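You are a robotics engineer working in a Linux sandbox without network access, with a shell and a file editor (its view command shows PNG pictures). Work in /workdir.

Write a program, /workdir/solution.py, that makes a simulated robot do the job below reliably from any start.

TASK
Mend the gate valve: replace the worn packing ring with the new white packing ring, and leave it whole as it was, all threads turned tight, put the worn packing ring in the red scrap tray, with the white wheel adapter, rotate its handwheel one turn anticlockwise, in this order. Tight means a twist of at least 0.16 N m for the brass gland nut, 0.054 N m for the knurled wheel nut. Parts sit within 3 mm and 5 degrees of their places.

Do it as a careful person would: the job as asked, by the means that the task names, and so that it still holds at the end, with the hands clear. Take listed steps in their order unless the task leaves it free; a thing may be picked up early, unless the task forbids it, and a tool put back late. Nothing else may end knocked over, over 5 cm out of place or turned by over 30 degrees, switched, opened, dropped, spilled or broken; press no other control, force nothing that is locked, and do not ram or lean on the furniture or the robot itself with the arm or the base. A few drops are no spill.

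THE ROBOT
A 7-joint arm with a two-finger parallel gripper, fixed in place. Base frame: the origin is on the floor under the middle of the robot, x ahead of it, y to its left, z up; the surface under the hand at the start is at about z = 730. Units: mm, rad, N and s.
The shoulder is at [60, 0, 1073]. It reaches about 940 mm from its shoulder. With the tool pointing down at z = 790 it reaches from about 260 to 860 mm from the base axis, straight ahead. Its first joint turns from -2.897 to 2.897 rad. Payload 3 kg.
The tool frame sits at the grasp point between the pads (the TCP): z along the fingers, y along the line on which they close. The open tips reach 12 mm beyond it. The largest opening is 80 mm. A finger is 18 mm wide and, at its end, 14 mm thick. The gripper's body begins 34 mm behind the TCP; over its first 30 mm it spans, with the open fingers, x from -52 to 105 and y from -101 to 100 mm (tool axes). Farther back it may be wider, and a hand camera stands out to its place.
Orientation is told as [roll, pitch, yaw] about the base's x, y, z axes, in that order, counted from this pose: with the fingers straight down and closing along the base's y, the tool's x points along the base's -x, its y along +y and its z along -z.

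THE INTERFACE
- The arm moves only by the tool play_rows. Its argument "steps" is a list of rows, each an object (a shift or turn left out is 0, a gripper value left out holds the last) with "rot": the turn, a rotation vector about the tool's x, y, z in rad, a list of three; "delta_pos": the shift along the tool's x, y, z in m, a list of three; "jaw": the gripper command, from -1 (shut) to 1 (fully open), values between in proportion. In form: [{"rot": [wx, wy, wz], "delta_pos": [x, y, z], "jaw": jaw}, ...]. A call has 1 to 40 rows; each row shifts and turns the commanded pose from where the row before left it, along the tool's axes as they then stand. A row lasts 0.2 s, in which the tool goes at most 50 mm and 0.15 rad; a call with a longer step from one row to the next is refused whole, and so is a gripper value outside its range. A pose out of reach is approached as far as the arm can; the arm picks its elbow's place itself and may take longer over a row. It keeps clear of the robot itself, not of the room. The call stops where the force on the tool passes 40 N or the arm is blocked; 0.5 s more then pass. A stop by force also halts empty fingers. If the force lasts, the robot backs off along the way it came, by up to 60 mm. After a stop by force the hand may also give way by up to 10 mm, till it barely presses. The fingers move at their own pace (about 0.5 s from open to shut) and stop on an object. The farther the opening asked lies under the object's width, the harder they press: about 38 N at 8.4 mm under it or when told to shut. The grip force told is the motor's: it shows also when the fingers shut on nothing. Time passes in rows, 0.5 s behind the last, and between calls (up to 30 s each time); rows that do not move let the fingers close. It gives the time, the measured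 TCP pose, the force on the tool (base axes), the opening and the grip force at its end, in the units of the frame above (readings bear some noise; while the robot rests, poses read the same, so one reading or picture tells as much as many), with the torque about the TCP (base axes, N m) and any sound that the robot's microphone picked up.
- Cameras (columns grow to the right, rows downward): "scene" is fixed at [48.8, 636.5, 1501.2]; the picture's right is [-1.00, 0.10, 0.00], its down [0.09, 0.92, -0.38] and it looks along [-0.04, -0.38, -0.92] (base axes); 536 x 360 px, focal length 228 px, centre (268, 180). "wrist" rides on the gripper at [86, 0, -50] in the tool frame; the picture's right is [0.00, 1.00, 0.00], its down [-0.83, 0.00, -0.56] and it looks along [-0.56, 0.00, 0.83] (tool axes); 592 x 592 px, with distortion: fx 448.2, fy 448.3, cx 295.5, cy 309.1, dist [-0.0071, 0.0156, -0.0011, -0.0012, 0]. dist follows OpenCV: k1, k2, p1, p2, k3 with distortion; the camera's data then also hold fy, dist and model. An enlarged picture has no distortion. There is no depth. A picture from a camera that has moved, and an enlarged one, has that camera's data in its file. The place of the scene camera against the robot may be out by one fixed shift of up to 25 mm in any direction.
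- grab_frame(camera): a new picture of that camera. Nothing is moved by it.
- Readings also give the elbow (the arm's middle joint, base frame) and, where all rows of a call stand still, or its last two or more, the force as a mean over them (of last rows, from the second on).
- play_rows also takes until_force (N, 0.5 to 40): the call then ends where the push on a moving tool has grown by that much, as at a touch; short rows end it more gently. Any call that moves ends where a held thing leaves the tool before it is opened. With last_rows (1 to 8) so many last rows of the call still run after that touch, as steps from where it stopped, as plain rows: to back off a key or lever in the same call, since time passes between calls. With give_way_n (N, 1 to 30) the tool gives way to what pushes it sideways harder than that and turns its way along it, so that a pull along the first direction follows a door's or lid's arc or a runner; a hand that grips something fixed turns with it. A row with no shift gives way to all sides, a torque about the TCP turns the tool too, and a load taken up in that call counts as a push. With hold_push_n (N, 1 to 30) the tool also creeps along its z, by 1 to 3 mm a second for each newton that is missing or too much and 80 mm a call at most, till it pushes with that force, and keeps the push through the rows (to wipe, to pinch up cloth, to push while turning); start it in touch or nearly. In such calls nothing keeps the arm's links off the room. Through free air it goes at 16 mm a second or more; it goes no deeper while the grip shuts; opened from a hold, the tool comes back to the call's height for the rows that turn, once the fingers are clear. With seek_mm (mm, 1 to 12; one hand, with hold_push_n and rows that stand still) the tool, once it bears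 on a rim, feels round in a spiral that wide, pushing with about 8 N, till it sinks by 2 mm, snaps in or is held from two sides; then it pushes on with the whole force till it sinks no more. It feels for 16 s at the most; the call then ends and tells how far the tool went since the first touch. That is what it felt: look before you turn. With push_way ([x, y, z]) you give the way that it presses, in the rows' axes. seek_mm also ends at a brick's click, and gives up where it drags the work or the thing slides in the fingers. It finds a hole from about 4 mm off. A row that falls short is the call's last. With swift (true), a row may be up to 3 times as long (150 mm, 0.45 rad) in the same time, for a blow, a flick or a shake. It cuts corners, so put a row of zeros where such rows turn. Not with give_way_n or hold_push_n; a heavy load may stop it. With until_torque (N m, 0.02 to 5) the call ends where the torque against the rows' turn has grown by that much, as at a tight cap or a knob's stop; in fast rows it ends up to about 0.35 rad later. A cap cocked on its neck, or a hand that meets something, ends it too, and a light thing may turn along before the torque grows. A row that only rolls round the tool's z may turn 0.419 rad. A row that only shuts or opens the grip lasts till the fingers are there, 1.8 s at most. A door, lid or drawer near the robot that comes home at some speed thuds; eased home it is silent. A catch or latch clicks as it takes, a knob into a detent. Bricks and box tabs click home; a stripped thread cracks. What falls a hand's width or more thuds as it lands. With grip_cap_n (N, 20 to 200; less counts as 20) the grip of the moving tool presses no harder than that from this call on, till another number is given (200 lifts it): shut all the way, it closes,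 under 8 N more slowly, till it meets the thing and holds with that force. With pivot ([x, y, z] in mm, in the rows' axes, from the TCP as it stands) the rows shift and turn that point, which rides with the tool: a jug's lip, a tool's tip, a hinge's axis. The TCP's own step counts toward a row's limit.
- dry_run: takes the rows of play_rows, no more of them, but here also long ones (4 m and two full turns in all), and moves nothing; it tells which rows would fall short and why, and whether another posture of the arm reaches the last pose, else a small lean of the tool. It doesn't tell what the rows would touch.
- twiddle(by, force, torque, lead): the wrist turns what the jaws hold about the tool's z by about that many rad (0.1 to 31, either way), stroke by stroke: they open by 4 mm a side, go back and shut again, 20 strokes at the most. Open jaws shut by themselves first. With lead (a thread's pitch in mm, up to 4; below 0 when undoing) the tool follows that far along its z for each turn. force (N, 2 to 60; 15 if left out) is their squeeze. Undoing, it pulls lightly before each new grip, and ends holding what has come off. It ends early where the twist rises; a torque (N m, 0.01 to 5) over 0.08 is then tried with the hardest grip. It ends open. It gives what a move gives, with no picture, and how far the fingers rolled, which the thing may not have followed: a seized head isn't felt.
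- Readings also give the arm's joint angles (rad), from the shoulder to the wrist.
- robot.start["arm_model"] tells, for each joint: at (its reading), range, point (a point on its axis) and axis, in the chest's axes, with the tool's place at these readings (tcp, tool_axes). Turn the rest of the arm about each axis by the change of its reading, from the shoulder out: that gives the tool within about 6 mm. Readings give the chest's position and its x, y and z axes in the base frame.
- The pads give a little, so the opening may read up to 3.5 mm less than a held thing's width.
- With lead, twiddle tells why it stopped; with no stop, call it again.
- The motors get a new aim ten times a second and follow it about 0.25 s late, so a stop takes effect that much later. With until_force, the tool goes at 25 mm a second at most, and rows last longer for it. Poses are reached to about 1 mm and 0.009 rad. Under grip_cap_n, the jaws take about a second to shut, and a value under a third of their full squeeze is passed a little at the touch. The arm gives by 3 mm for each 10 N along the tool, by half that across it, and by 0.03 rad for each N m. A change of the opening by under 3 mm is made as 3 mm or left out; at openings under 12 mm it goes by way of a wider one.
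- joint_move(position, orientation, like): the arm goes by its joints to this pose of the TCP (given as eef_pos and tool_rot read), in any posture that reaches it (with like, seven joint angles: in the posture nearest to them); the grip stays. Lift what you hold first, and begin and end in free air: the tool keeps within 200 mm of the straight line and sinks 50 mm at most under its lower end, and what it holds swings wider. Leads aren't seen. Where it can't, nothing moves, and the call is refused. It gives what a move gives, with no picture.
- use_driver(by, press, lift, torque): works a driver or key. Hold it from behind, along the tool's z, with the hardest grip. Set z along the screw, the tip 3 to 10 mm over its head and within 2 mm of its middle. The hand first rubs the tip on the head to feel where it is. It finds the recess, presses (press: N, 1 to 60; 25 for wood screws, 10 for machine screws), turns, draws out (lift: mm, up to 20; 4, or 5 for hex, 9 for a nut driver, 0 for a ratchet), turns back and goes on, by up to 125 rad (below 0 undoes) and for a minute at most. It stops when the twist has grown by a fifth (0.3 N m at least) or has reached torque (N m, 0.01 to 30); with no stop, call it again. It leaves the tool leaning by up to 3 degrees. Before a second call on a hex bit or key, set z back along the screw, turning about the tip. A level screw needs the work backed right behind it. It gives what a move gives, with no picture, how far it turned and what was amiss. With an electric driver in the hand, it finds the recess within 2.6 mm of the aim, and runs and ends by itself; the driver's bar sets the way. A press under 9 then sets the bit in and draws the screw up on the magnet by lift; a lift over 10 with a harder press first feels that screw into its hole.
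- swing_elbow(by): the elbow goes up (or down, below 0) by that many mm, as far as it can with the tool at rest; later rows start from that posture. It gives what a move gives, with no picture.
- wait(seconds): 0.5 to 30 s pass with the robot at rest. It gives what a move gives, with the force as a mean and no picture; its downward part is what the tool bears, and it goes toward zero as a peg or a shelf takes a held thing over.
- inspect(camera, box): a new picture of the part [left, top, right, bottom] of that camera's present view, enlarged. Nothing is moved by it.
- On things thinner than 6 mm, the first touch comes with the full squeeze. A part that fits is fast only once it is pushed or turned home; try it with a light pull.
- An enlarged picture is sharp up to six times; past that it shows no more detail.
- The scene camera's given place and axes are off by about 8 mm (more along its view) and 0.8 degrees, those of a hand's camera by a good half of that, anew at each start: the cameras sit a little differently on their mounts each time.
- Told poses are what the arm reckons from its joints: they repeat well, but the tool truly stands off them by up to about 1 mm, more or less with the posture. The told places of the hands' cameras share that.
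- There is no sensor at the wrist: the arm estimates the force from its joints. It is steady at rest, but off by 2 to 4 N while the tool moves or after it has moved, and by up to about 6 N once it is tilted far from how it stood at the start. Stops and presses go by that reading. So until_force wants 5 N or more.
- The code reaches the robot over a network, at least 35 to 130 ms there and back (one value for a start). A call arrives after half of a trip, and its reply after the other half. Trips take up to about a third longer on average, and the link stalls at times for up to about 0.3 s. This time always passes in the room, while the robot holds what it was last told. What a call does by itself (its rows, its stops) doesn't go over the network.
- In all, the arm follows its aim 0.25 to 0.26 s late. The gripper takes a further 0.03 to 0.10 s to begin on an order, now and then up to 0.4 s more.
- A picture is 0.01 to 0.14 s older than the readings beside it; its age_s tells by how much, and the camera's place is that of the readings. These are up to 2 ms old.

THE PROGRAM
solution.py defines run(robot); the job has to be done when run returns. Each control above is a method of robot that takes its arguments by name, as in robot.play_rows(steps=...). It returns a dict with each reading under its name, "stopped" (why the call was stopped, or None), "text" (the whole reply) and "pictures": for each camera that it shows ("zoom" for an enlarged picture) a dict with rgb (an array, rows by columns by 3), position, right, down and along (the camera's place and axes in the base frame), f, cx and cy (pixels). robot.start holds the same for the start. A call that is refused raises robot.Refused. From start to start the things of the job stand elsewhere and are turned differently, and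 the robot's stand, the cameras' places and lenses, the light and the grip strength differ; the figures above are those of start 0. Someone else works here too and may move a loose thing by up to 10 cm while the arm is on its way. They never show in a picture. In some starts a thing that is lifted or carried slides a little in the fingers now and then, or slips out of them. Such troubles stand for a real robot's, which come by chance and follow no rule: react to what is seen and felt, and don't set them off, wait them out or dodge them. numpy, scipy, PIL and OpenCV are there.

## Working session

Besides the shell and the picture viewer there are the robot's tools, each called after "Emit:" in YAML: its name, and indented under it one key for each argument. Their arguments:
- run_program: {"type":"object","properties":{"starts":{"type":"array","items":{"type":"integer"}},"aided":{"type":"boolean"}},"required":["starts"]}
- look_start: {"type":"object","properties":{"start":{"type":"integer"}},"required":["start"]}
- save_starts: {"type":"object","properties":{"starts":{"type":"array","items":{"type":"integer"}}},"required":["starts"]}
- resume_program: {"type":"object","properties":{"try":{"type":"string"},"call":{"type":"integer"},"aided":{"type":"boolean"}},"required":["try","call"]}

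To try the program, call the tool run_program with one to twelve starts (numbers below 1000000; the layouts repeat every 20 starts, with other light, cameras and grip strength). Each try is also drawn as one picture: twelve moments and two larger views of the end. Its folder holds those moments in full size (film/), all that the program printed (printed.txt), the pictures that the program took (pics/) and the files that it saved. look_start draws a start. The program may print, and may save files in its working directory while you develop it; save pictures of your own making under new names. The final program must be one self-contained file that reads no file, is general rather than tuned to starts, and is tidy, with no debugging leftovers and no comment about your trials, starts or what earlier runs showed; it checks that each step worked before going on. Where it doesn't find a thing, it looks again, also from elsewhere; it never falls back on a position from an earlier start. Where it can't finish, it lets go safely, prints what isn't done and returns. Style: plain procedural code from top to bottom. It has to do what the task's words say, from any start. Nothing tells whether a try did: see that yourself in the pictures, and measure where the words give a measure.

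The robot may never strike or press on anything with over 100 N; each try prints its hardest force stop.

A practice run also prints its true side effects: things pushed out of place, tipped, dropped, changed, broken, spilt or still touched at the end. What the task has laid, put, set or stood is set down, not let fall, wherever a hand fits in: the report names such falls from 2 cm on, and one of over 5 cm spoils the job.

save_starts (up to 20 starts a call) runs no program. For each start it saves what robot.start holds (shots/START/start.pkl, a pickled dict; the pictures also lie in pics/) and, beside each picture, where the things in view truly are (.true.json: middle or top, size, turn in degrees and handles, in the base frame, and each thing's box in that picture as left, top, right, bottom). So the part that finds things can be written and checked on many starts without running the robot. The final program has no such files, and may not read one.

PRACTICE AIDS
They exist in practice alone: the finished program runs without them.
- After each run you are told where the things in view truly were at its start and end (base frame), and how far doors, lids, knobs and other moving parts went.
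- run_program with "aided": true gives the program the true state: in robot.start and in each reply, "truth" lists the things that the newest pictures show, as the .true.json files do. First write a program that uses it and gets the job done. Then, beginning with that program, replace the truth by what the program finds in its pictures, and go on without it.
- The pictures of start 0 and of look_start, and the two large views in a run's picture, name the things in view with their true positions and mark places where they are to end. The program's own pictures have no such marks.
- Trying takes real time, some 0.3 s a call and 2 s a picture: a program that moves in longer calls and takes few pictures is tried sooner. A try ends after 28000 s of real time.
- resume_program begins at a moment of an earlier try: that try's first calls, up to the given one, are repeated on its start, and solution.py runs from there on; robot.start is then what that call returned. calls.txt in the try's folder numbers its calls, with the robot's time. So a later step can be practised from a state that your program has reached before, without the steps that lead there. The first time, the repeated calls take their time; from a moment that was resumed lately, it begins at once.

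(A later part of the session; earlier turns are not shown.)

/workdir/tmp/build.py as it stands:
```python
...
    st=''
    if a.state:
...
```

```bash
    """Finds the loose things and maps the bare bench and what else stands on it."""
    open_to(job, 80)
    wanted = [(job.adapter, "pale", 60), (job.tray, "red", 26), (job.new, "blue", 22)]
    wanted = [entry for entry in wanted if not entry[0].mounted]
    stations = [(0, -70, 0), (260, -70, 0), (-260, -70, 0), (480, -40, 0), (-450, -40, 0),
                (150, 120, 3.0), (-150, 120, 3.0), (0, 60, 1.5), (0, 60, -1.5)]
    views = []
    for along, across, turn in stations:
        if len(views) >= 3 and not wanted:
            break
        at = within_reach(job, over(job, job.valve + job.plate.axes @ [along, across, 0], OVERVIEW))
        yaw = bearing(job, at) + turn if turn else heading(job.plate.axes) + TAU / 4
        travel(job, at, hand(yaw))
        view = look(job)
        view["fingers"] = [job.at + box((-14, 35 * s, PALM - 30), (14, 80 * s, 15)) @ job.axes.T for s in (1, -1)]
        views.append(view)
        middle = at + 100 * spin(yaw)[:, 0]
        wanted = [(thing, colour, top) for thing, colour, top in wanted
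                  if not pick_out(job, thing, view, over(job, middle, top), 240, colour)]
    for thing, _, _ in wanted:
        if thing.at is None:
            raise Mishap(f"the {thing.name} is nowhere to be seen")
    map_bench(job, views)


def map_bench(job, views):
    """Marks how far each place is from anything but wood, and lists the unknown obstacles."""
    cells = lattice(over(job, job.valve, 0), 640, 5)
    wood, other = np.zeros((2, len(cells)), bool)
    for view in views:
        shown = np.ones(view["rgb"].shape[:2], np.uint8)
        for points in [*view["fingers"], *(bulk(job, thing, 10) for thing in loose_things(job)), *fixtures(job, 10)]:
            points = np.vstack([points, points * [1, 1, 0] + UP * job.bench]) if len(points) > 8 else points
            points = points[(points - view["at"]) @ view["axes"][:, 2] > 10]
            if len(points):
                cv2.fillConvexPoly(shown, cv2.convexHull(project(view, points).astype(np.int32)), 0)
        bare = coloured(view, "wood")
        wood |= sample(view, shown & bare, cells) > 0
        other |= sample(view, shown & ~bare, cells) > 0
    side = round(len(cells) ** 0.5)
    wood = cv2.medianBlur(wood.reshape(side, side).astype(np.uint8), 3)
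    other = cv2.morphologyEx(other.reshape(side, side) & (1 - wood), cv2.MORPH_OPEN, np.ones((3, 3)))
    rim = cells[(other > cv2.erode(other, np.ones((3, 3)))).ravel()]
    towards = rim[:, None] + np.linspace(0, 1, 60)[:, None] * (job.shoulder - rim[:, None])
    column, row = np.moveaxis(np.clip(np.round((towards - cells[0])[..., :2] / 5), 0, side - 1).astype(int), 2, 0)
    on_bench = wood[row, column].sum(1) > 3
    job.strangers = rim[on_bench] + UP * 300
    job.cells, job.elbow_room = cells, 5 * cv2.distanceTransform(wood, cv2.DIST_L2, 5).ravel()


# ---------------------------------------------------------------- room for the hand

def bulk(job, thing, margin=0.0):
    """Points round the top of a loose thing."""
    if thing is job.tray:
        edge = polygon(rectangle(110 + 2 * margin, 90 + 2 * margin), 0, 12)
    elif thing is job.new and thing.at[2] > job.bench + 15:
        edge = circle(thing.radius + 4 * margin, 0, 24)
    else:
        edge = circle(thing.radius + margin, 0, 24)
    return thing.at + edge[:, :3] @ spin(heading(thing.axes)).T


def fixtures(job, margin=0.0):
    """Points round the tops of the base plate, the pipe and the valve."""
    edges = [polygon(rectangle(410 + 2 * margin, 90 + 2 * margin), 12, 40),
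             polygon(rectangle(410 + 2 * margin, 32 + 2 * margin), 54, 40),
             polygon(rectangle(80 + 2 * margin, 44 + 2 * margin), 82, 8),
             circle(30 + margin, 146, 24)]
    return [over(job, job.valve, 0) + edge[:, :3] @ job.plate.axes.T for edge in edges]


def obstacles(job, but):
    return np.vstack([job.strangers, *fixtures(job), *(bulk(job, t) for t in loose_things(job) if t is not but)])


def clearance(points, at, yaw, opening, lean=0.0):
    """The least gap over the ground between the lowered hand and what reaches up to it."""
    local = (points - at) @ spin(yaw)
    half = opening / 2 + 18
    members = [box((-10, -half, PALM), (10, half, FINGER_TIP)), box((-52, -101, -64), (40, 101, PALM)),
               box((40, -28, -64), (106, 28, PALM)), box((-60, -60, -230), (60, 60, -64))]
    gaps = []
    for corners in members:
        corners = corners @ hand(0, lean).T
        low, high = corners.min(0), corners.max(0)
        near = local[local[:, 2] > low[2] - 4, :2]
        outside = np.maximum(low[:2] - near, near - high[:2])
        gap = np.linalg.norm(np.maximum(outside, 0), axis=1) + np.minimum(outside.max(1), 0)
        gaps.append(gap.min(initial=100))
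    return min(gaps)


def best_grip(job, thing, places, opening, points):
    """Of the places for the TCP and the yaws that suit a thing, the first with room enough."""
    options = [(at, yaw) for at in places for yaw in yaws_for(job, at, thing)]
    return max(options, key=lambda option: min(clearance(points, *option, opening), 18))


def parking_place(job, thing, lean):
    """The nearest patch of bare bench where the hand has room, and a yaw for the hand."""
    points = obstacles(job, thing)
    radius = apart(job.cells, job.shoulder)
    good = (job.elbow_room > thing.radius + 42) & (radius > 390) & (radius < (620 if lean else 700))
    for other in loose_things(job):
        good &= apart(job.cells, other.at) > other.radius + thing.radius + 55
    good &= np.arange(len(good)) % 3 == 0
    places = job.cells[good][np.argsort(apart(job.cells[good], job.valve))]
    for room, turns in ((25, (0, 0.5, -0.5)), (15, (0, 0.4, -0.4, 0.8, -0.8, 1.3, -1.3))):
        for place, turn in product(places[:1500], turns):
            yaw = bearing(job, place) + turn
            if clearance(points, place + UP * (thing.height + thing.hold), yaw, thing.width + 20, lean) > room:
                return place, yaw
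    raise Mishap(f"there is no room to set the {thing.name} down")

E
cat > src/50_job.py <<'E'

# ---------------------------------------------------------------- handling

def close_in(job, to, thing):
    """Lowers the open hand over a thing to the place for gripping it."""
    settle(job)
    if feel_down(job, to[2], pace=4):
        if job.at[2] > to[2] + 2:
            raise Mishap(f"the hand met something on its way to the {thing.name}")
        go(job, job.at + UP * 2.0)
    settle(job)


def fetch(job, thing):
    """Picks a thing up from the bench, looking again just before the grip."""
    opening = thing.width + 20
    for _ in range(4):
        shifts = (0, 10, -10, 20, -20) if thing is job.adapter else (0,)
        places = [thing.at + thing.axes @ [shift, 0, thing.hold] for shift in shifts]
        at, yaw = best_grip(job, thing, places, opening, obstacles(job, thing))
        offset, turn = (at - thing.at) @ thing.axes, yaw - heading(thing.axes)
        travel(job, over(job, at, TRAVEL), hand(yaw))
        open_to(job, opening)
        if sight_on_bench(job, thing, thing.at, thing.axes, (8, 8, 4), turn=0.3):
            first = thing.at
            at, yaw = thing.at + thing.axes @ offset, heading(thing.axes) + wrap(turn, TAU)
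            travel(job, over(job, at, max(thing.at[2] - job.bench + 22, 42)), hand(yaw))
            if sight_on_bench(job, thing, first, thing.axes, (3, 3, 3)):
                if thing.symmetry:
                    yaw += wrap(heading(thing.axes) - yaw, thing.symmetry)
                at += (thing.at - first) * [0.5, 0.5, 1]
                go(job, np.r_[at[:2], job.aim[2]], hand(yaw))
                close_in(job, at, thing)
                grip(job, thing)
                job.origin = thing.at, heading(thing.axes)
                rise(job, TRAVEL)
                return
        search(job, thing)
    raise Mishap(f"the {thing.name} does not stay where it is seen")


def present(job, top, yaw):
    """Holds the thing in the hand upright, with the middle of its top at a place."""
    thing = job.held
    for looked in range(4):
        if looked:
            sight_in_hand(job)
        axes = thing.axes if tilt(thing.axes) > 0.035 else spin(heading(thing.axes))
        if looked and thing not in (job.wheel, job.adapter):
            yaw = heading(thing.axes)
        elif looked:
            yaw += TAU / 6 * round(wrap(heading(thing.axes) - yaw) / (TAU / 6))
        turn = spin(yaw) @ axes.T
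        to = top + turn @ (job.at - thing.at)
        small = np.linalg.norm(to - job.at) < 1.5 and Rotation.from_matrix(turn).magnitude() < 0.04
        travel(job, to, turn @ job.aim_axes)
        settle(job)
        check_hold(job)
        if looked and small:
            return
    raise Mishap(f"the {thing.name} does not keep still in the fingers")


def set_down(job, place, yaw, opening):
    """Stands the held thing on the surface at place, by touch, and lets go."""
    thing = job.held
    present(job, place + UP * (thing.height + 32), yaw)
    standing = job.aim[2] - 32
    if feel_down(job, standing + 4, pace=5):
        raise Mishap(f"the hand met something while setting the {thing.name} down")
    feel_down(job, standing - 2.5, pace=0.7, force=6)
    open_to(job, opening)
    thing.at, thing.axes = np.r_[thing.at[:2], place[2] + thing.height], spin(heading(thing.axes))
    thing.mounted = False
    rise(job, TRAVEL)


def hand_lean(job):
    return np.arcsin(job.aim_axes[2, 0])


def park(job):
    """Sets the held thing down on a patch of bench that is seen to be bare."""
    thing = job.held
    for _ in range(TRIES):
        lean = hand_lean(job) if hand_lean(job) > 0.2 else 0.0
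        place, yaw = parking_place(job, thing, lean)
        travel(job, over(job, place, TRAVEL + 40), spin(yaw - heading(job.aim_axes)) @ job.aim_axes)
        view = look(job)
        patch = lattice(place, thing.radius + 28, 4)
        taken = patch[sample(view, ~coloured(view, "wood"), patch) > 0]
        if len(taken) < 4:
            return set_down(job, place, heading(thing.axes), thing.width + 16)
        job.elbow_room[apart(job.cells, taken.mean(0)) < 70] = 0
    raise Mishap(f"there is no room to set the {thing.name} down")


def reach_for(job, part):
    """Puts the open fingers round a part on the stem."""
    lean = part.lean if part.at[2] < job.bench + part.seat + 4 else 0.0
    hold = 8.3 if lean else part.hold
    at = np.r_[job.valve[:2], part.at[2] + hold]
    yaw = yaws_for(job, at, part)[0]
    open_to(job, part.width + 20)
    travel(job, over(job, at, max(STEM_TIP + 25, at[2] - job.bench + 15)), hand(yaw, lean))
    go(job, at + UP * 15, pace=10)
    close_in(job, at, part)


def twiddle(job, part, way):
    """Turns a nut for a while, down (way 1) or up (way -1); returns why it stopped."""
    limit = {"torque": part.torque} if way > 0 else {}
    reading = job.robot.twiddle(by=21.0 * way, force=part.pinch, lead=part.lead * way, **limit)
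    return note(job, reading, own_motion=True) or ""


def lift_off(job, part):
    """Takes a part that has been sighted on the stem, unscrewing it if need be."""
    reach_for(job, part)
    if part.lead:
        depth = part.at[2] - job.at[2]
        for _ in range(3):
            stop = twiddle(job, part, -1)
            if stop:
                break
        if "come off" not in stop:
            raise Mishap(f"the {part.name} has not come off: {stop}")
        part.at = np.r_[job.valve[:2], job.at[2] + depth + 1]
        part.axes = spin(heading(job.axes))
    grip(job, part)
    free = STEM_TIP + 6 + part.height + job.at[2] - part.at[2]
    go(job, over(job, job.aim, max(free, job.aim[2] - job.bench + 10)), pace=4)
    part.mounted = False
    sight_in_hand(job)


def thread_on(job, yaw, force):
    """Lowers the held part along the stem as far as it is to go."""
    part = job.held
    clear = max(STEM_TIP, job.nut.seat if part is job.adapter else 0) + 4 + part.height
    for nudge in ((0, 0, 0), (0, 0, 0), (0.6, 0, 0.02), (-0.6, 0, -0.02), (0, 0.6, 0.04), (0, -0.6, -0.04)):
        present(job, over(job, job.valve[:2] + nudge[:2], clear), yaw + nudge[2])
        above = job.aim[2]
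        goal = max(above - clear + part.seat + part.rest, job.bench + STEM_TIP + PALM + 3.5)
        push = 7 if part is job.wheel else 1.5 if part.lead else 0
        if not feel_down(job, goal + 3, pace=2):
            feel_down(job, goal - push, pace=0.8, force=force)
        if job.at[2] < goal + 1.8:
            return
        go(job, np.r_[job.aim[:2], above], pace=4)
    raise Mishap(f"the {part.name} does not go onto the stem")


def tighten(job, part):
    for _ in range(4):
        reach_for(job, part)
        stop = twiddle(job, part, 1)
        open_to(job, part.width + 20)
        rise(job, TRAVEL)
        if not sight_on_stem(job, part):
            raise Mishap(f"the {part.name} is no longer seen on the stem")
        if "torque asked for" in stop:
            return
    raise Mishap(f"the {part.name} does not get tight")


def height_error(job, part):
    return part.at[2] - job.bench - part.seat


# ---------------------------------------------------------------- the steps of the job

def get_bearings(job):
    open_to(job, 80)
    find_valve(job)
    calibrate(job)
    find_plate(job)
    survey(job)


def take_off(job, part):
    if not (part.mounted and sight_on_stem(job, part)):
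        return search(job, part)
    seen = heading(part.axes)
    lift_off(job, part)
    if part is job.wheel:
        job.square = seen + TAU / 6 * round(wrap(heading(part.axes) - seen) / (TAU / 6))
    park(job)


def put_on(job, part):
    on_stem = part.mounted and sight_on_stem(job, part)
    if not on_stem or height_error(job, part) > part.rest + 1.5:
        if on_stem:
            lift_off(job, part)
        else:
            if part.mounted:
                search(job, part)
            fetch(job, part)
        yaw = bearing(job, job.valve) - heading(job.aim_axes) + heading(part.axes)
        if part is job.wheel:
            hand_yaws = job.square + np.array([0, np.pi]) - heading(part.axes) + heading(job.aim_axes)
            fitting = [WRIST_RANGE[0] < wrist_turn(job, job.valve, y) < WRIST_RANGE[1] for y in hand_yaws]
            yaw = job.square + np.pi * fitting.index(True)
        thread_on(job, yaw, 20 if part is job.wheel else 7)
        open_to(job, part.width + 16)
        part.mounted = True
        rise(job, TRAVEL)
        if not sight_on_stem(job, part) or height_error(job, part) > part.rest + 1.5:
            raise Mishap(f"the {part.name} does not sit in its place")
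    if part.lead:
        tighten(job, part)
        if height_error(job, part) > 1.2:
            lift_off(job, part)
            raise Mishap(f"the {part.name} jammed before it was home")


def sight_tray(job):
    tray = job.tray
    travel(job, over(job, tray.at, TRAVEL + 60), hand(bearing(job, tray.at)))
    return sight_on_bench(job, tray, tray.at, tray.axes, (12, 12, 4), turn=0.2)


def scrap(job, ring):
    tray = job.tray
    if not sight_tray(job):
        search(job, tray)
    fetch(job, ring)
    if not sight_tray(job):
        raise Mishap("the scrap tray is no longer where it was")
    floor = over(job, tray.at, 4)
    places = [floor + tray.axes @ [x, y, ring.height + ring.hold] for x, y in product((0, 14, -14), (0, 8, -8))]
    at, yaw = best_grip(job, ring, places, ring.width + 10, obstacles(job, tray))
    set_down(job, np.r_[at[:2], floor[2]], yaw - heading(job.aim_axes) + heading(ring.axes), ring.width + 10)
    if not (sight_on_bench(job, ring, ring.at, ring.axes, (8, 8, 3)) and sight_tray(job)
            and (abs((ring.at - tray.at) @ tray.axes)[:2] < (46, 36)).all()):
        raise Mishap("the worn packing ring is not seen in the scrap tray")


def swing(job, angle):
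    """Turns the hand about the stem; returns how far it really went."""
    centre, at, axes = np.r_[job.valve[:2], 0], job.aim, job.aim_axes
    count = int(abs(angle) / 0.12) + 1
    before = heading(job.axes)
    stop = follow(job, [(centre + spin(a) @ (at - centre), spin(a) @ axes)
                        for a in angle * np.arange(1, count + 1) / count])
    if stop:
        raise Mishap(f"the arm was stopped: {stop}")
    return angle + wrap(heading(job.axes) - before - angle)


def take_again(job, angle):
    """Lets go of the seated adapter and takes it again with the hand turned by angle."""
    adapter, z = job.held, job.aim[2]
    open_to(job, adapter.width + 20)
    rise(job, adapter.seat + FINGER_TIP + 10)
    swing(job, angle)
    close_in(job, np.r_[job.aim[:2], z], adapter)
    grip(job, adapter)


def turn_wheel(job, adapter):
    if not sight_on_stem(job, job.wheel):
        raise Mishap("the handwheel is not seen")
    start = heading(job.wheel.axes)
    fetch(job, adapter)
    home, home_yaw = job.origin
    hand_yaw = bearing(job, job.valve) - 0.8
    yaw = hand_yaw - heading(job.aim_axes) + heading(adapter.axes)
    thread_on(job, yaw + wrap(start - yaw, TAU / 6), 8)
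    swing(job, np.pi + 0.19)
    take_again(job, -np.pi)
    swing(job, np.pi + 0.02)
    take_again(job, -np.pi)
    swing(job, -0.19)
    go(job, job.aim + UP * 32, pace=4)
    set_down(job, over(job, home, 0), home_yaw, adapter.width + 20)
    sight_on_stem(job, job.wheel)
    print("wheel turn error", np.degrees(wrap(heading(job.wheel.axes) - start, TAU / 6)))


def recover(job):
    """Brings the hand up, empty; what it held is set down on the bench."""
    for _ in range(3):
        try:
            if job.held is None:
                open_to(job, min(80, job.reading["width"] + 12))
            rise(job, TRAVEL + 20)
            if job.held:
                park(job)
            return True
        except (Mishap, job.robot.Refused) as mishap:
            print(f"While recovering: {mishap}.")
    return job.held is None


def begin(robot):
    job = SimpleNamespace(robot=robot, held=None, valve=None, bench=BENCH, white=np.array([0.07, 0.08]),
                          **describe_things())
    note(job, robot.start, own_motion=True)
    job.shoulder = np.add(robot.start["chest position"], robot.start["arm_model"]["point"][0])
    job.lens = robot.start["pictures"]["wrist"]
    told_axes = picture_axes(job.lens)
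    job.lens_axes = job.axes.T @ told_axes
    job.mount = np.r_[(job.lens["position"] - job.at) @ told_axes, 0, 0, 0]
    return job


def plan(job):
    steps = [("find the valve and the things", get_bearings)]
    steps += [(f"take the {part.name} off", take_off, part)
              for part in (job.nut, job.wheel, job.gland, job.collar, job.worn)]
    steps += [(f"put the {part.name} on", put_on, part)
              for part in (job.new, job.collar, job.gland, job.wheel, job.nut)]
    steps += [("put the worn packing ring in the scrap tray", scrap, job.worn),
              ("turn the handwheel", turn_wheel, job.adapter)]
    return steps


def carry_out(job, name, step, *things):
    for _ in range(TRIES):
        try:
            step(job, *things)
            return True
        except (Mishap, job.robot.Refused) as mishap:
            print(f"Trouble with '{name}': {mishap}.")
            if not recover(job):
                break
    return False


def run(robot):
    job = begin(robot)
    steps = plan(job)
    while steps and carry_out(job, *steps[0]):
        steps.pop(0)
    if steps:
        print("Not done: " + "; ".join(step[0] for step in steps) + ".")
    else:
        print("The job is done.")
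E
cat > src/90_dev.py <<'E'


# ================================================================ development wrapper
import pickle as _pk, time as _tm, traceback as _tb, base64 as _b64, zlib as _zl
np.set_printoptions(precision=2, suppress=True, linewidth=200)
_L = []; _M = []; _C = [0]
def _log(*a):
    _L.append(f"[{_C[0]}] " + " ".join(str(x) for x in a))
class _Proxy:
    def __init__(s, r): s.r = r; s.Refused = r.Refused; s.start = r.start
    def __getattr__(s, n):
        f = getattr(s.r, n)
        def call(**k):
            _C[0] += 1; r = f(**k)
            if n in ('play_rows', 'twiddle', 'wait') and (r.get('stopped') or r.get('heard') or n == 'twiddle' or 'grip_cap_n' in k):
                _log('   ', n, {a: b for a, b in k.items() if a != 'steps'}, 't', r['time'], r['eef_pos'], r['tool_rot'], 'F', r['contact_force'], 'Tz', r['ft_torque'][2], 'w', r['width'], 'stop:', r['stopped'], r.get('heard') or '', r.get('fingers rolled') or '')
            return r
        return call
_match, _look, _run, _carry = match, look, run, carry_out
_names = {}
def look(job, points=None):
    v = _look(job, points); v['call'] = _C[0]; v['tcp'] = job.at.copy(); v['held'] = job.held.name if job.held else None
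    return v
def match(view, outline, origin, span, axes=np.eye(3), grain=0.13):
    t = _tm.time(); r = _match(view, outline, origin, span, axes, grain); n = _names.get(id(outline), '?')
    e = np.degrees(Rotation.from_matrix(r[1]).as_euler('xyz'))
    _log('match', n, 'HELD' if view.get('held') else '', 'score %.2f' % r[2], r[0], 'd', r[0] - origin, 'rpy', e.round(1), 'span', np.array(span)[[0, 2, 3]], '%.1fs' % (_tm.time() - t))
    _M.append((n, {k: v for k, v in view.items() if k != 'rgb'}, np.array(origin), np.array(span), axes, r))
    return r
def _wrap(name):
    f = globals()[name]
    def g(job, *a, **k):
        _log(name, *[getattr(x, 'name', x if isinstance(x, (float, int, np.ndarray)) and np.size(x) < 4 else '') for x in a])
        r = f(job, *a, **k)
        if name == 'solve_mount': _L.pop(); _log('mount', job.mount[:3], job.mount[3:] * 100, job.nut.at, 'err %.2f' % r)
        if name == 'map_bench': _pk.dump((job.cells, job.elbow_room, job.strangers, obstacles(job, None)), open('map.pkl', 'wb'))
        return r
    globals()[name] = g
for _n in ('fetch', 'park', 'search', 'thread_on', 'tighten', 'lift_off', 'set_down', 'solve_mount', 'map_bench', 'recover', 'survey'):
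    _wrap(_n)
def print(*a):
    import builtins; _log('PRINT', *a); builtins.print(*a)
def carry_out(job, name, step, *things):
    _log('STEP', name, 't', job.reading['time'])
    state = {k: v for k, v in vars(job).items() if k not in ('robot', 'reading')}
    state['lens'] = dict(job.lens, rgb=np.zeros_like(job.lens['rgb']))
    open('state_%02d.z' % _C[1], 'wb').write(_zl.compress(_pk.dumps((_C[0], _C[1], state)))); _C[1] += 1
    if _STOP is not None and _C[1] > _STOP: raise SystemError('dev stop')
    return _carry(job, name, step, *things)
def run(robot):
    _L.clear(); _M.clear(); _C[:] = [0, 0]; robot = _Proxy(robot); t = _tm.time()
    try:
        if _STATE:
            _C[0], _C[1], state = _pk.loads(_zl.decompress(_b64.b64decode(_STATE)))
            fresh = describe_things()
            for k, v in fresh.items():
                vars(state[k]).update({a: b for a, b in vars(v).items() if a not in ('at', 'axes', 'mounted')})
            job = SimpleNamespace(robot=robot, **state); job.reading = dict(robot.start); _C[0] += 1
            aim = job.aim, job.aim_axes; note(job, robot.r.wait(seconds=0.5)); job.aim, job.aim_axes = aim
        else:
            job = begin(robot)
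        for k, v in vars(job).items():
            if hasattr(v, 'outline'):
                v.outline = v.outline.copy(); _names[id(v.outline)] = k
        if _EXTRA: return globals()[_EXTRA](job)
        steps = plan(job)[_C[1]:]
        while steps and carry_out(job, *steps[0]): steps.pop(0)
        print('DONE' if not steps else 'NOT DONE ' + steps[0][0], 'sim', job.reading['time'], 'calls', _C[0], 'real %.0f' % (_tm.time() - t))
    except SystemError: pass
    except Exception: print(_tb.format_exc()[-900:])
    finally:
        open('log.txt', 'w').write('\n'.join(_L) + '\n'); _pk.dump(_M, open('matches.pkl', 'wb'))
E
cat > tmp/build.py <<'E'
import sys,glob,base64,zlib,pickle,argparse
p=argparse.ArgumentParser(); p.add_argument('--final',action='store_true'); p.add_argument('--stop',type=int); p.add_argument('--state'); p.add_argument('--extra'); a=p.parse_args()
s=''.join(open(f).read() for f in sorted(glob.glob('/workdir/src/[1-8]*.py')))
if not a.final:
    st=''
    if a.state:
        run,k=a.state.split(':'); f=glob.glob(f'/workdir/runs/{run}*/state_{int(k):02d}.z')[0]; b=open(f,'rb').read(); st=base64.b64encode(b).decode(); print(f,'resume at call',pickle.loads(zlib.decompress(b))[0])
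    s+=open('/workdir/src/90_dev.py').read()+f'\n_STOP={a.stop}\n_STATE={st!r}\n_EXTRA={"extra" if a.extra else None!r}\n'
    if a.extra: s+=open(a.extra).read()
open('/workdir/solution.py','w').write(s); compile(s,'solution.py','exec'); print(len(s.splitlines()),'lines')
E
python3 tmp/build.py --stop 1
```

```text
/dev/vda        252G  1.7G   80G   3% /
(592, 592, 3) {'position': [359.0, -15.2, 945.0], 'right': [0.0462, 0.9989, -0.003], 'down': [0.8268, -0.0366, 0.5612], 'along': [0.5605, -0.0284, -0.8277], 'f': 1477.7, 'cx': 298.6, 'cy': -69.0, 'age_s': 0.074}
{'position': array([ 361. , -132.9, 1117.4]), 'right': array([-0.0019,  1.    , -0.0012]), 'down': array([0.8269, 0.0022, 0.5623]), 'along': array([ 0.5623,  0.    , -0.8269]), 'f': 448.2, 'cx': 295.5, 'cy': 309.1, 'fy': 448.3, 'dist': array([-0.0071,  0.0156, -0.0011, -0.0012,  0.    ]), 'model': 'radial', 'age_s': 0.071}
1 1.6 s play_rows
2 2.8 s play_rows
3 2.9 s grab_frame
4 3.0 s inspect
5 4.0 s play_rows
6 4.2 s inspect
7 5.8 s play_rows
8 6.0 s inspect
9 79.8 s twiddle
10 96.3 s twiddle
11 96.5 s grab_frame
12 98.3 s play_rows
13 100.7 s play_rows
14 101.5 s play_rows
15 101.6 s inspect
16 103.0 s play_rows
17 104.8 s play_rows
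18 107.2 s play_rows
19 108.2 s play_rows
20 109.2 s play_rows
21 109.3 s inspect
22 110.8 s play_rows
23 112.2 s play_rows
24 112.3 s inspect
25 113.7 s play_rows
26 114.5 s play_rows
27 116.3 s play_rows
28 116.4 s grab_frame
29 118.2 s play_rows
30 118.3 s grab_frame
31 121.2 s play_rows
32 121.4 s grab_frame
33 122.8 s play_rows
34 123.6 s play_rows
35 125.8 s play_rows
36 127.3 s play_rows
37 129.5 s play_rows
38 130.5 s play_rows
39 131.5 s play_rows
40 131.7 s inspect
41 133.1 s play_rows
42 134.5 s play_rows
43 135.8 s play_rows
44 137.4 s play_rows
45 141.6 s play_ro225 622.9 s grab_frame
226 624.5 s play_rows
227 628.1 s joint_move
228 628.2 s grab_frame
229 628.3 s inspect
1214 lines
```

```bash
cd /workdir; wc -l src/*
```

```text
   56 src/10_head.py
  282 src/20_vision.py
  157 src/30_arm.py
  303 src/40_look.py
  340 src/50_job.py
   72 src/90_dev.py
 1210 total
```

Emit:
run_program:
  starts: [3,0,2,16]
  aided: true

```text
start 3: the program ran to its end; ended at 0 s after 0 calls; force stops 0; side effects: none; picture: runs/017_start3/film.png
truly, at the start (base frame, mm): white packing ring middle [465.0, 250.0, 748.0], turned -90.0 degrees; brass gland nut middle [445.0, -20.0, 824.0], turned -90.0 degrees; red practice handwheel middle [445.0, -20.0, 855.0], turned -90.0 degrees; knurled wheel nut middle [445.0, -20.0, 866.0], turned -90.0 degrees; red scrap tray top [617.0, 48.0, 734.0], turned 130.0 degrees; white wheel adapter middle [583.0, -197.0, 760.0], turned -97.0 degrees; brass valve stem middle [445.0, -20.0, 839.0], turned to -0.0 degrees (shut 0.0, open 1440.0); red scrap tray middle [617.0, 48.0, 743.0], turned 130.0 degrees; leaflet middle [816.0, -53.0, 863.0], turned -90.0 degrees
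truly, at the end (base frame, mm): white packing ring middle [465.0, 250.0, 748.0], turned -90.0 degrees; brass gland nut middle [445.0, -20.0, 824.0], turned -90.0 degrees; red practice handwheel middle [445.0, -20.0, 855.0], turned -90.0 degrees; knurled wheel nut middle [445.0, -20.0, 866.0], turned -90.0 degrees; red scrap tray top [617.0, 48.0, 734.0], turned 130.0 degrees; white wheel adapter middle [583.0, -197.0, 760.0], turned -97.0 degrees; brass valve stem middle [445.0, -20.0, 839.0], turned to -0.0 degrees (shut 0.0, open 1440.0); red scrap tray middle [617.0, 48.0, 743.0], turned 130.0 degrees; leaflet middle [816.0, -53.0, 863.0], turned -90.0 degrees
truly, parts that move: brass valve stem turns from 0 (shut) to 1440 (open) degrees: -0 at the start, -0 to -0 on the way, -0 at the end
Traceback (most recent call last):
  File "solution.py", line 1202, in run
    v.outline = v.outline.copy(); _names[id(v.outline)] = k
                ^^^^^^^^^^^^^^
AttributeError: 'function' object has no attribute 'copy'

start 0: the program ran to its end; ended at 0 s after 0 calls; force stops 0; side effects: none; picture: runs/017_start0/film.png
truly, at the start (base frame, mm): brass gland nut middle [364.0, 407.0, 824.0], turned -45.0 degrees; red practice handwheel middle [364.0, 407.0, 855.0], turned -45.0 degrees; knurled wheel nut middle [364.0, 407.0, 866.0], turned -45.0 degrees; red scrap tray top [324.0, 624.0, 734.0], turned 4.0 degrees; white wheel adapter middle [579.0, 438.0, 760.0], turned 123.0 degrees; brass valve stem middle [364.0, 407.0, 839.0], turned to -0.0 degrees (shut 0.0, open 1440.0); red scrap tray middle [324.0, 624.0, 743.0], turned 4.0 degrees
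truly, at the end (base frame, mm): brass gland nut middle [364.0, 407.0, 824.0], turned -45.0 degrees; red practice handwheel middle [364.0, 407.0, 855.0], turned -45.0 degrees; knurled wheel nut middle [364.0, 407.0, 866.0], turned -45.0 degrees; red scrap tray top [324.0, 624.0, 734.0], turned 4.0 degrees; white wheel adapter middle [579.0, 438.0, 760.0], turned 123.0 degrees; brass valve stem middle [364.0, 407.0, 839.0], turned to -0.0 degrees (shut 0.0, open 1440.0); red scrap tray middle [324.0, 624.0, 743.0], turned 4.0 degrees
truly, parts that move: brass valve stem turns from 0 (shut) to 1440 (open) degrees: -0 at the start, -0 to -0 on the way, -0 at the end
Traceback (most recent call last):
  File "solution.py", line 1202, in run
    v.outline = v.outline.copy(); _names[id(v.outline)] = k
                ^^^^^^^^^^^^^^
AttributeError: 'function' object has no attribute 'copy'

start 2: the program ran to its end; ended at 0 s after 0 calls; force stops 0; side effects: none; picture: runs/017_start2/film.png
truly, at the start (base frame, mm): white packing ring middle [187.0, 753.0, 748.0], turned -45.0 degrees; brass gland nut middle [364.0, 548.0, 824.0], turned -45.0 degrees; red practice handwheel middle [364.0, 548.0, 855.0], turned -45.0 degrees; knurled wheel nut middle [364.0, 548.0, 866.0], turned -45.0 degrees; red scrap tray top [155.0, 586.0, 734.0], turned 147.0 degrees; white wheel adapter middle [597.0, 516.0, 760.0], turned 27.0 degrees; brass valve stem middle [364.0, 548.0, 839.0], turned to -0.0 degrees (shut 0.0, open 1440.0)
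truly, at the end (base frame, mm): white packing ring middle [187.0, 753.0, 748.0], turned -45.0 degrees; brass gland nut middle [364.0, 548.0, 824.0], turned -45.0 degrees; red practice handwheel middle [364.0, 548.0, 855.0], turned -45.0 degrees; knurled wheel nut middle [364.0, 548.0, 866.0], turned -45.0 degrees; red scrap tray top [155.0, 586.0, 734.0], turned 147.0 degrees; white wheel adapter middle [597.0, 516.0, 760.0], turned 27.0 degrees; brass valve stem middle [364.0, 548.0, 839.0], turned to -0.0 degrees (shut 0.0, open 1440.0)
truly, parts that move: brass valve stem turns from 0 (shut) to 1440 (open) degrees: -0 at the start, -0 to -0 on the way, -0 at the end
Traceback (most recent call last):
  File "solution.py", line 1202, in run
    v.outline = v.outline.copy(); _names[id(v.outline)] = k
                ^^^^^^^^^^^^^^
AttributeError: 'function' object has no attribute 'copy'

start 16: the program ran to its end; ended at 0 s after 0 calls; force stops 0; side effects: none; picture: runs/017_start16/film.png
truly, at the start (base frame, mm): brass gland nut middle [258.0, 513.0, 824.0], turned -45.0 degrees; red practice handwheel middle [258.0, 513.0, 855.0], turned -45.0 degrees; knurled wheel nut middle [258.0, 513.0, 866.0], turned -45.0 degrees; red scrap tray top [209.0, 806.0, 734.0], turned 68.0 degrees; white wheel adapter middle [329.0, 586.0, 760.0], turned -75.0 degrees
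truly, at the end (base frame, mm): brass gland nut middle [258.0, 513.0, 824.0], turned -45.0 degrees; red practice handwheel middle [258.0, 513.0, 855.0], turned -45.0 degrees; knurled wheel nut middle [258.0, 513.0, 866.0], turned -45.0 degrees; red scrap tray top [209.0, 806.0, 734.0], turned 68.0 degrees; white wheel adapter middle [329.0, 586.0, 760.0], turned -75.0 degrees
Traceback (most recent call last):
  File "solution.py", line 1202, in run
    v.outline = v.outline.copy(); _names[id(v.outline)] = k
                ^^^^^^^^^^^^^^
AttributeError: 'function' object has no attribute 'copy'
```

```bash
cd /workdir; sed -i "s/if hasattr(v, 'outline'):/if isinstance(v, SimpleNamespace):/" src/90_dev.py; python3 tmp/build.py; python3 -m pyflakes solution.py 2>/dev/null | head
```

```text
1214 lines
```

Emit:
run_program:
  starts: [3]
  aided: true

```text
start 3: the program ran to its end; ended at 921 s after 500 calls; force stops 0; side effects: none; picture: runs/018_start3/film.png
truly, at the start (base frame, mm): white packing ring middle [465.0, 250.0, 748.0], turned -90.0 degrees; brass gland nut middle [445.0, -20.0, 824.0], turned -90.0 degrees; red practice handwheel middle [445.0, -20.0, 855.0], turned -90.0 degrees; knurled wheel nut middle [445.0, -20.0, 866.0], turned -90.0 degrees; red scrap tray top [617.0, 48.0, 734.0], turned 130.0 degrees; white wheel adapter middle [583.0, -197.0, 760.0], turned -97.0 degrees; brass valve stem middle [445.0, -20.0, 839.0], turned to -0.0 degrees (shut 0.0, open 1440.0); red scrap tray middle [617.0, 48.0, 743.0], turned 130.0 degrees; leaflet middle [816.0, -53.0, 863.0], turned -90.0 degrees
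truly, at the end (base frame, mm): brass gland ring middle [445.0, -20.0, 829.0], turned -68.0 degrees; brass gland nut middle [445.0, -20.0, 824.0], turned 125.0 degrees; knurled wheel nut middle [585.0, 179.0, 737.0], turned -61.0 degrees; red scrap tray top [617.0, 48.0, 734.0], turned 130.0 degrees; white wheel adapter middle [583.0, -197.0, 760.0], turned -97.0 degrees; brass valve stem middle [445.0, -20.0, 839.0], turned to 0.5 degrees (shut 0.0, open 1440.0); red scrap tray middle [617.0, 48.0, 743.0], turned 130.0 degrees; leaflet middle [816.0, -53.0, 863.0], turned -90.0 degrees
truly, parts that move: brass valve stem turns from 0 (shut) to 1440 (open) degrees: -0 at the start, -0 to 0.5 on the way, 0.5 at the end; blue kit box inner wall turns from 90 (shut) to 0 (open) degrees: 0 at the start, 0 to 0 on the way, 0 at the end; blue kit box wall top turns from 90 (shut) to 0 (open) degrees: 0 at the start, 0 to 0 on the way, 0 at the end; blue kit box right front ear turns from 90 (shut) to 0 (open) degrees: 0 at the start, 0 to 0 on the way, 0 at the end; blue kit box front wall turns from 90 (shut) to 0 (open) degrees: -0 at the start, -0 to -0 on the way, -0 at the end
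Trouble with 'put the gland ring on': the gland ring does not sit in its place.
Trouble with 'put the gland ring on': the gland ring does not sit in its place.
Trouble with 'put the gland nut on': the gland nut does not sit in its place.
Trouble with 'put the gland nut on': the arm does not reach its aim.
Trouble with 'put the gland nut on': the arm does not reach its aim.
Trouble with 'put the gland nut on': the arm does not reach its aim.
Trouble with 'put the gland nut on': the arm does not reach its aim.
Trouble with 'put the gland nut on': the arm does not reach its aim.
NOT DONE put the gland nut on sim 921.0 calls 500 real 1241
```

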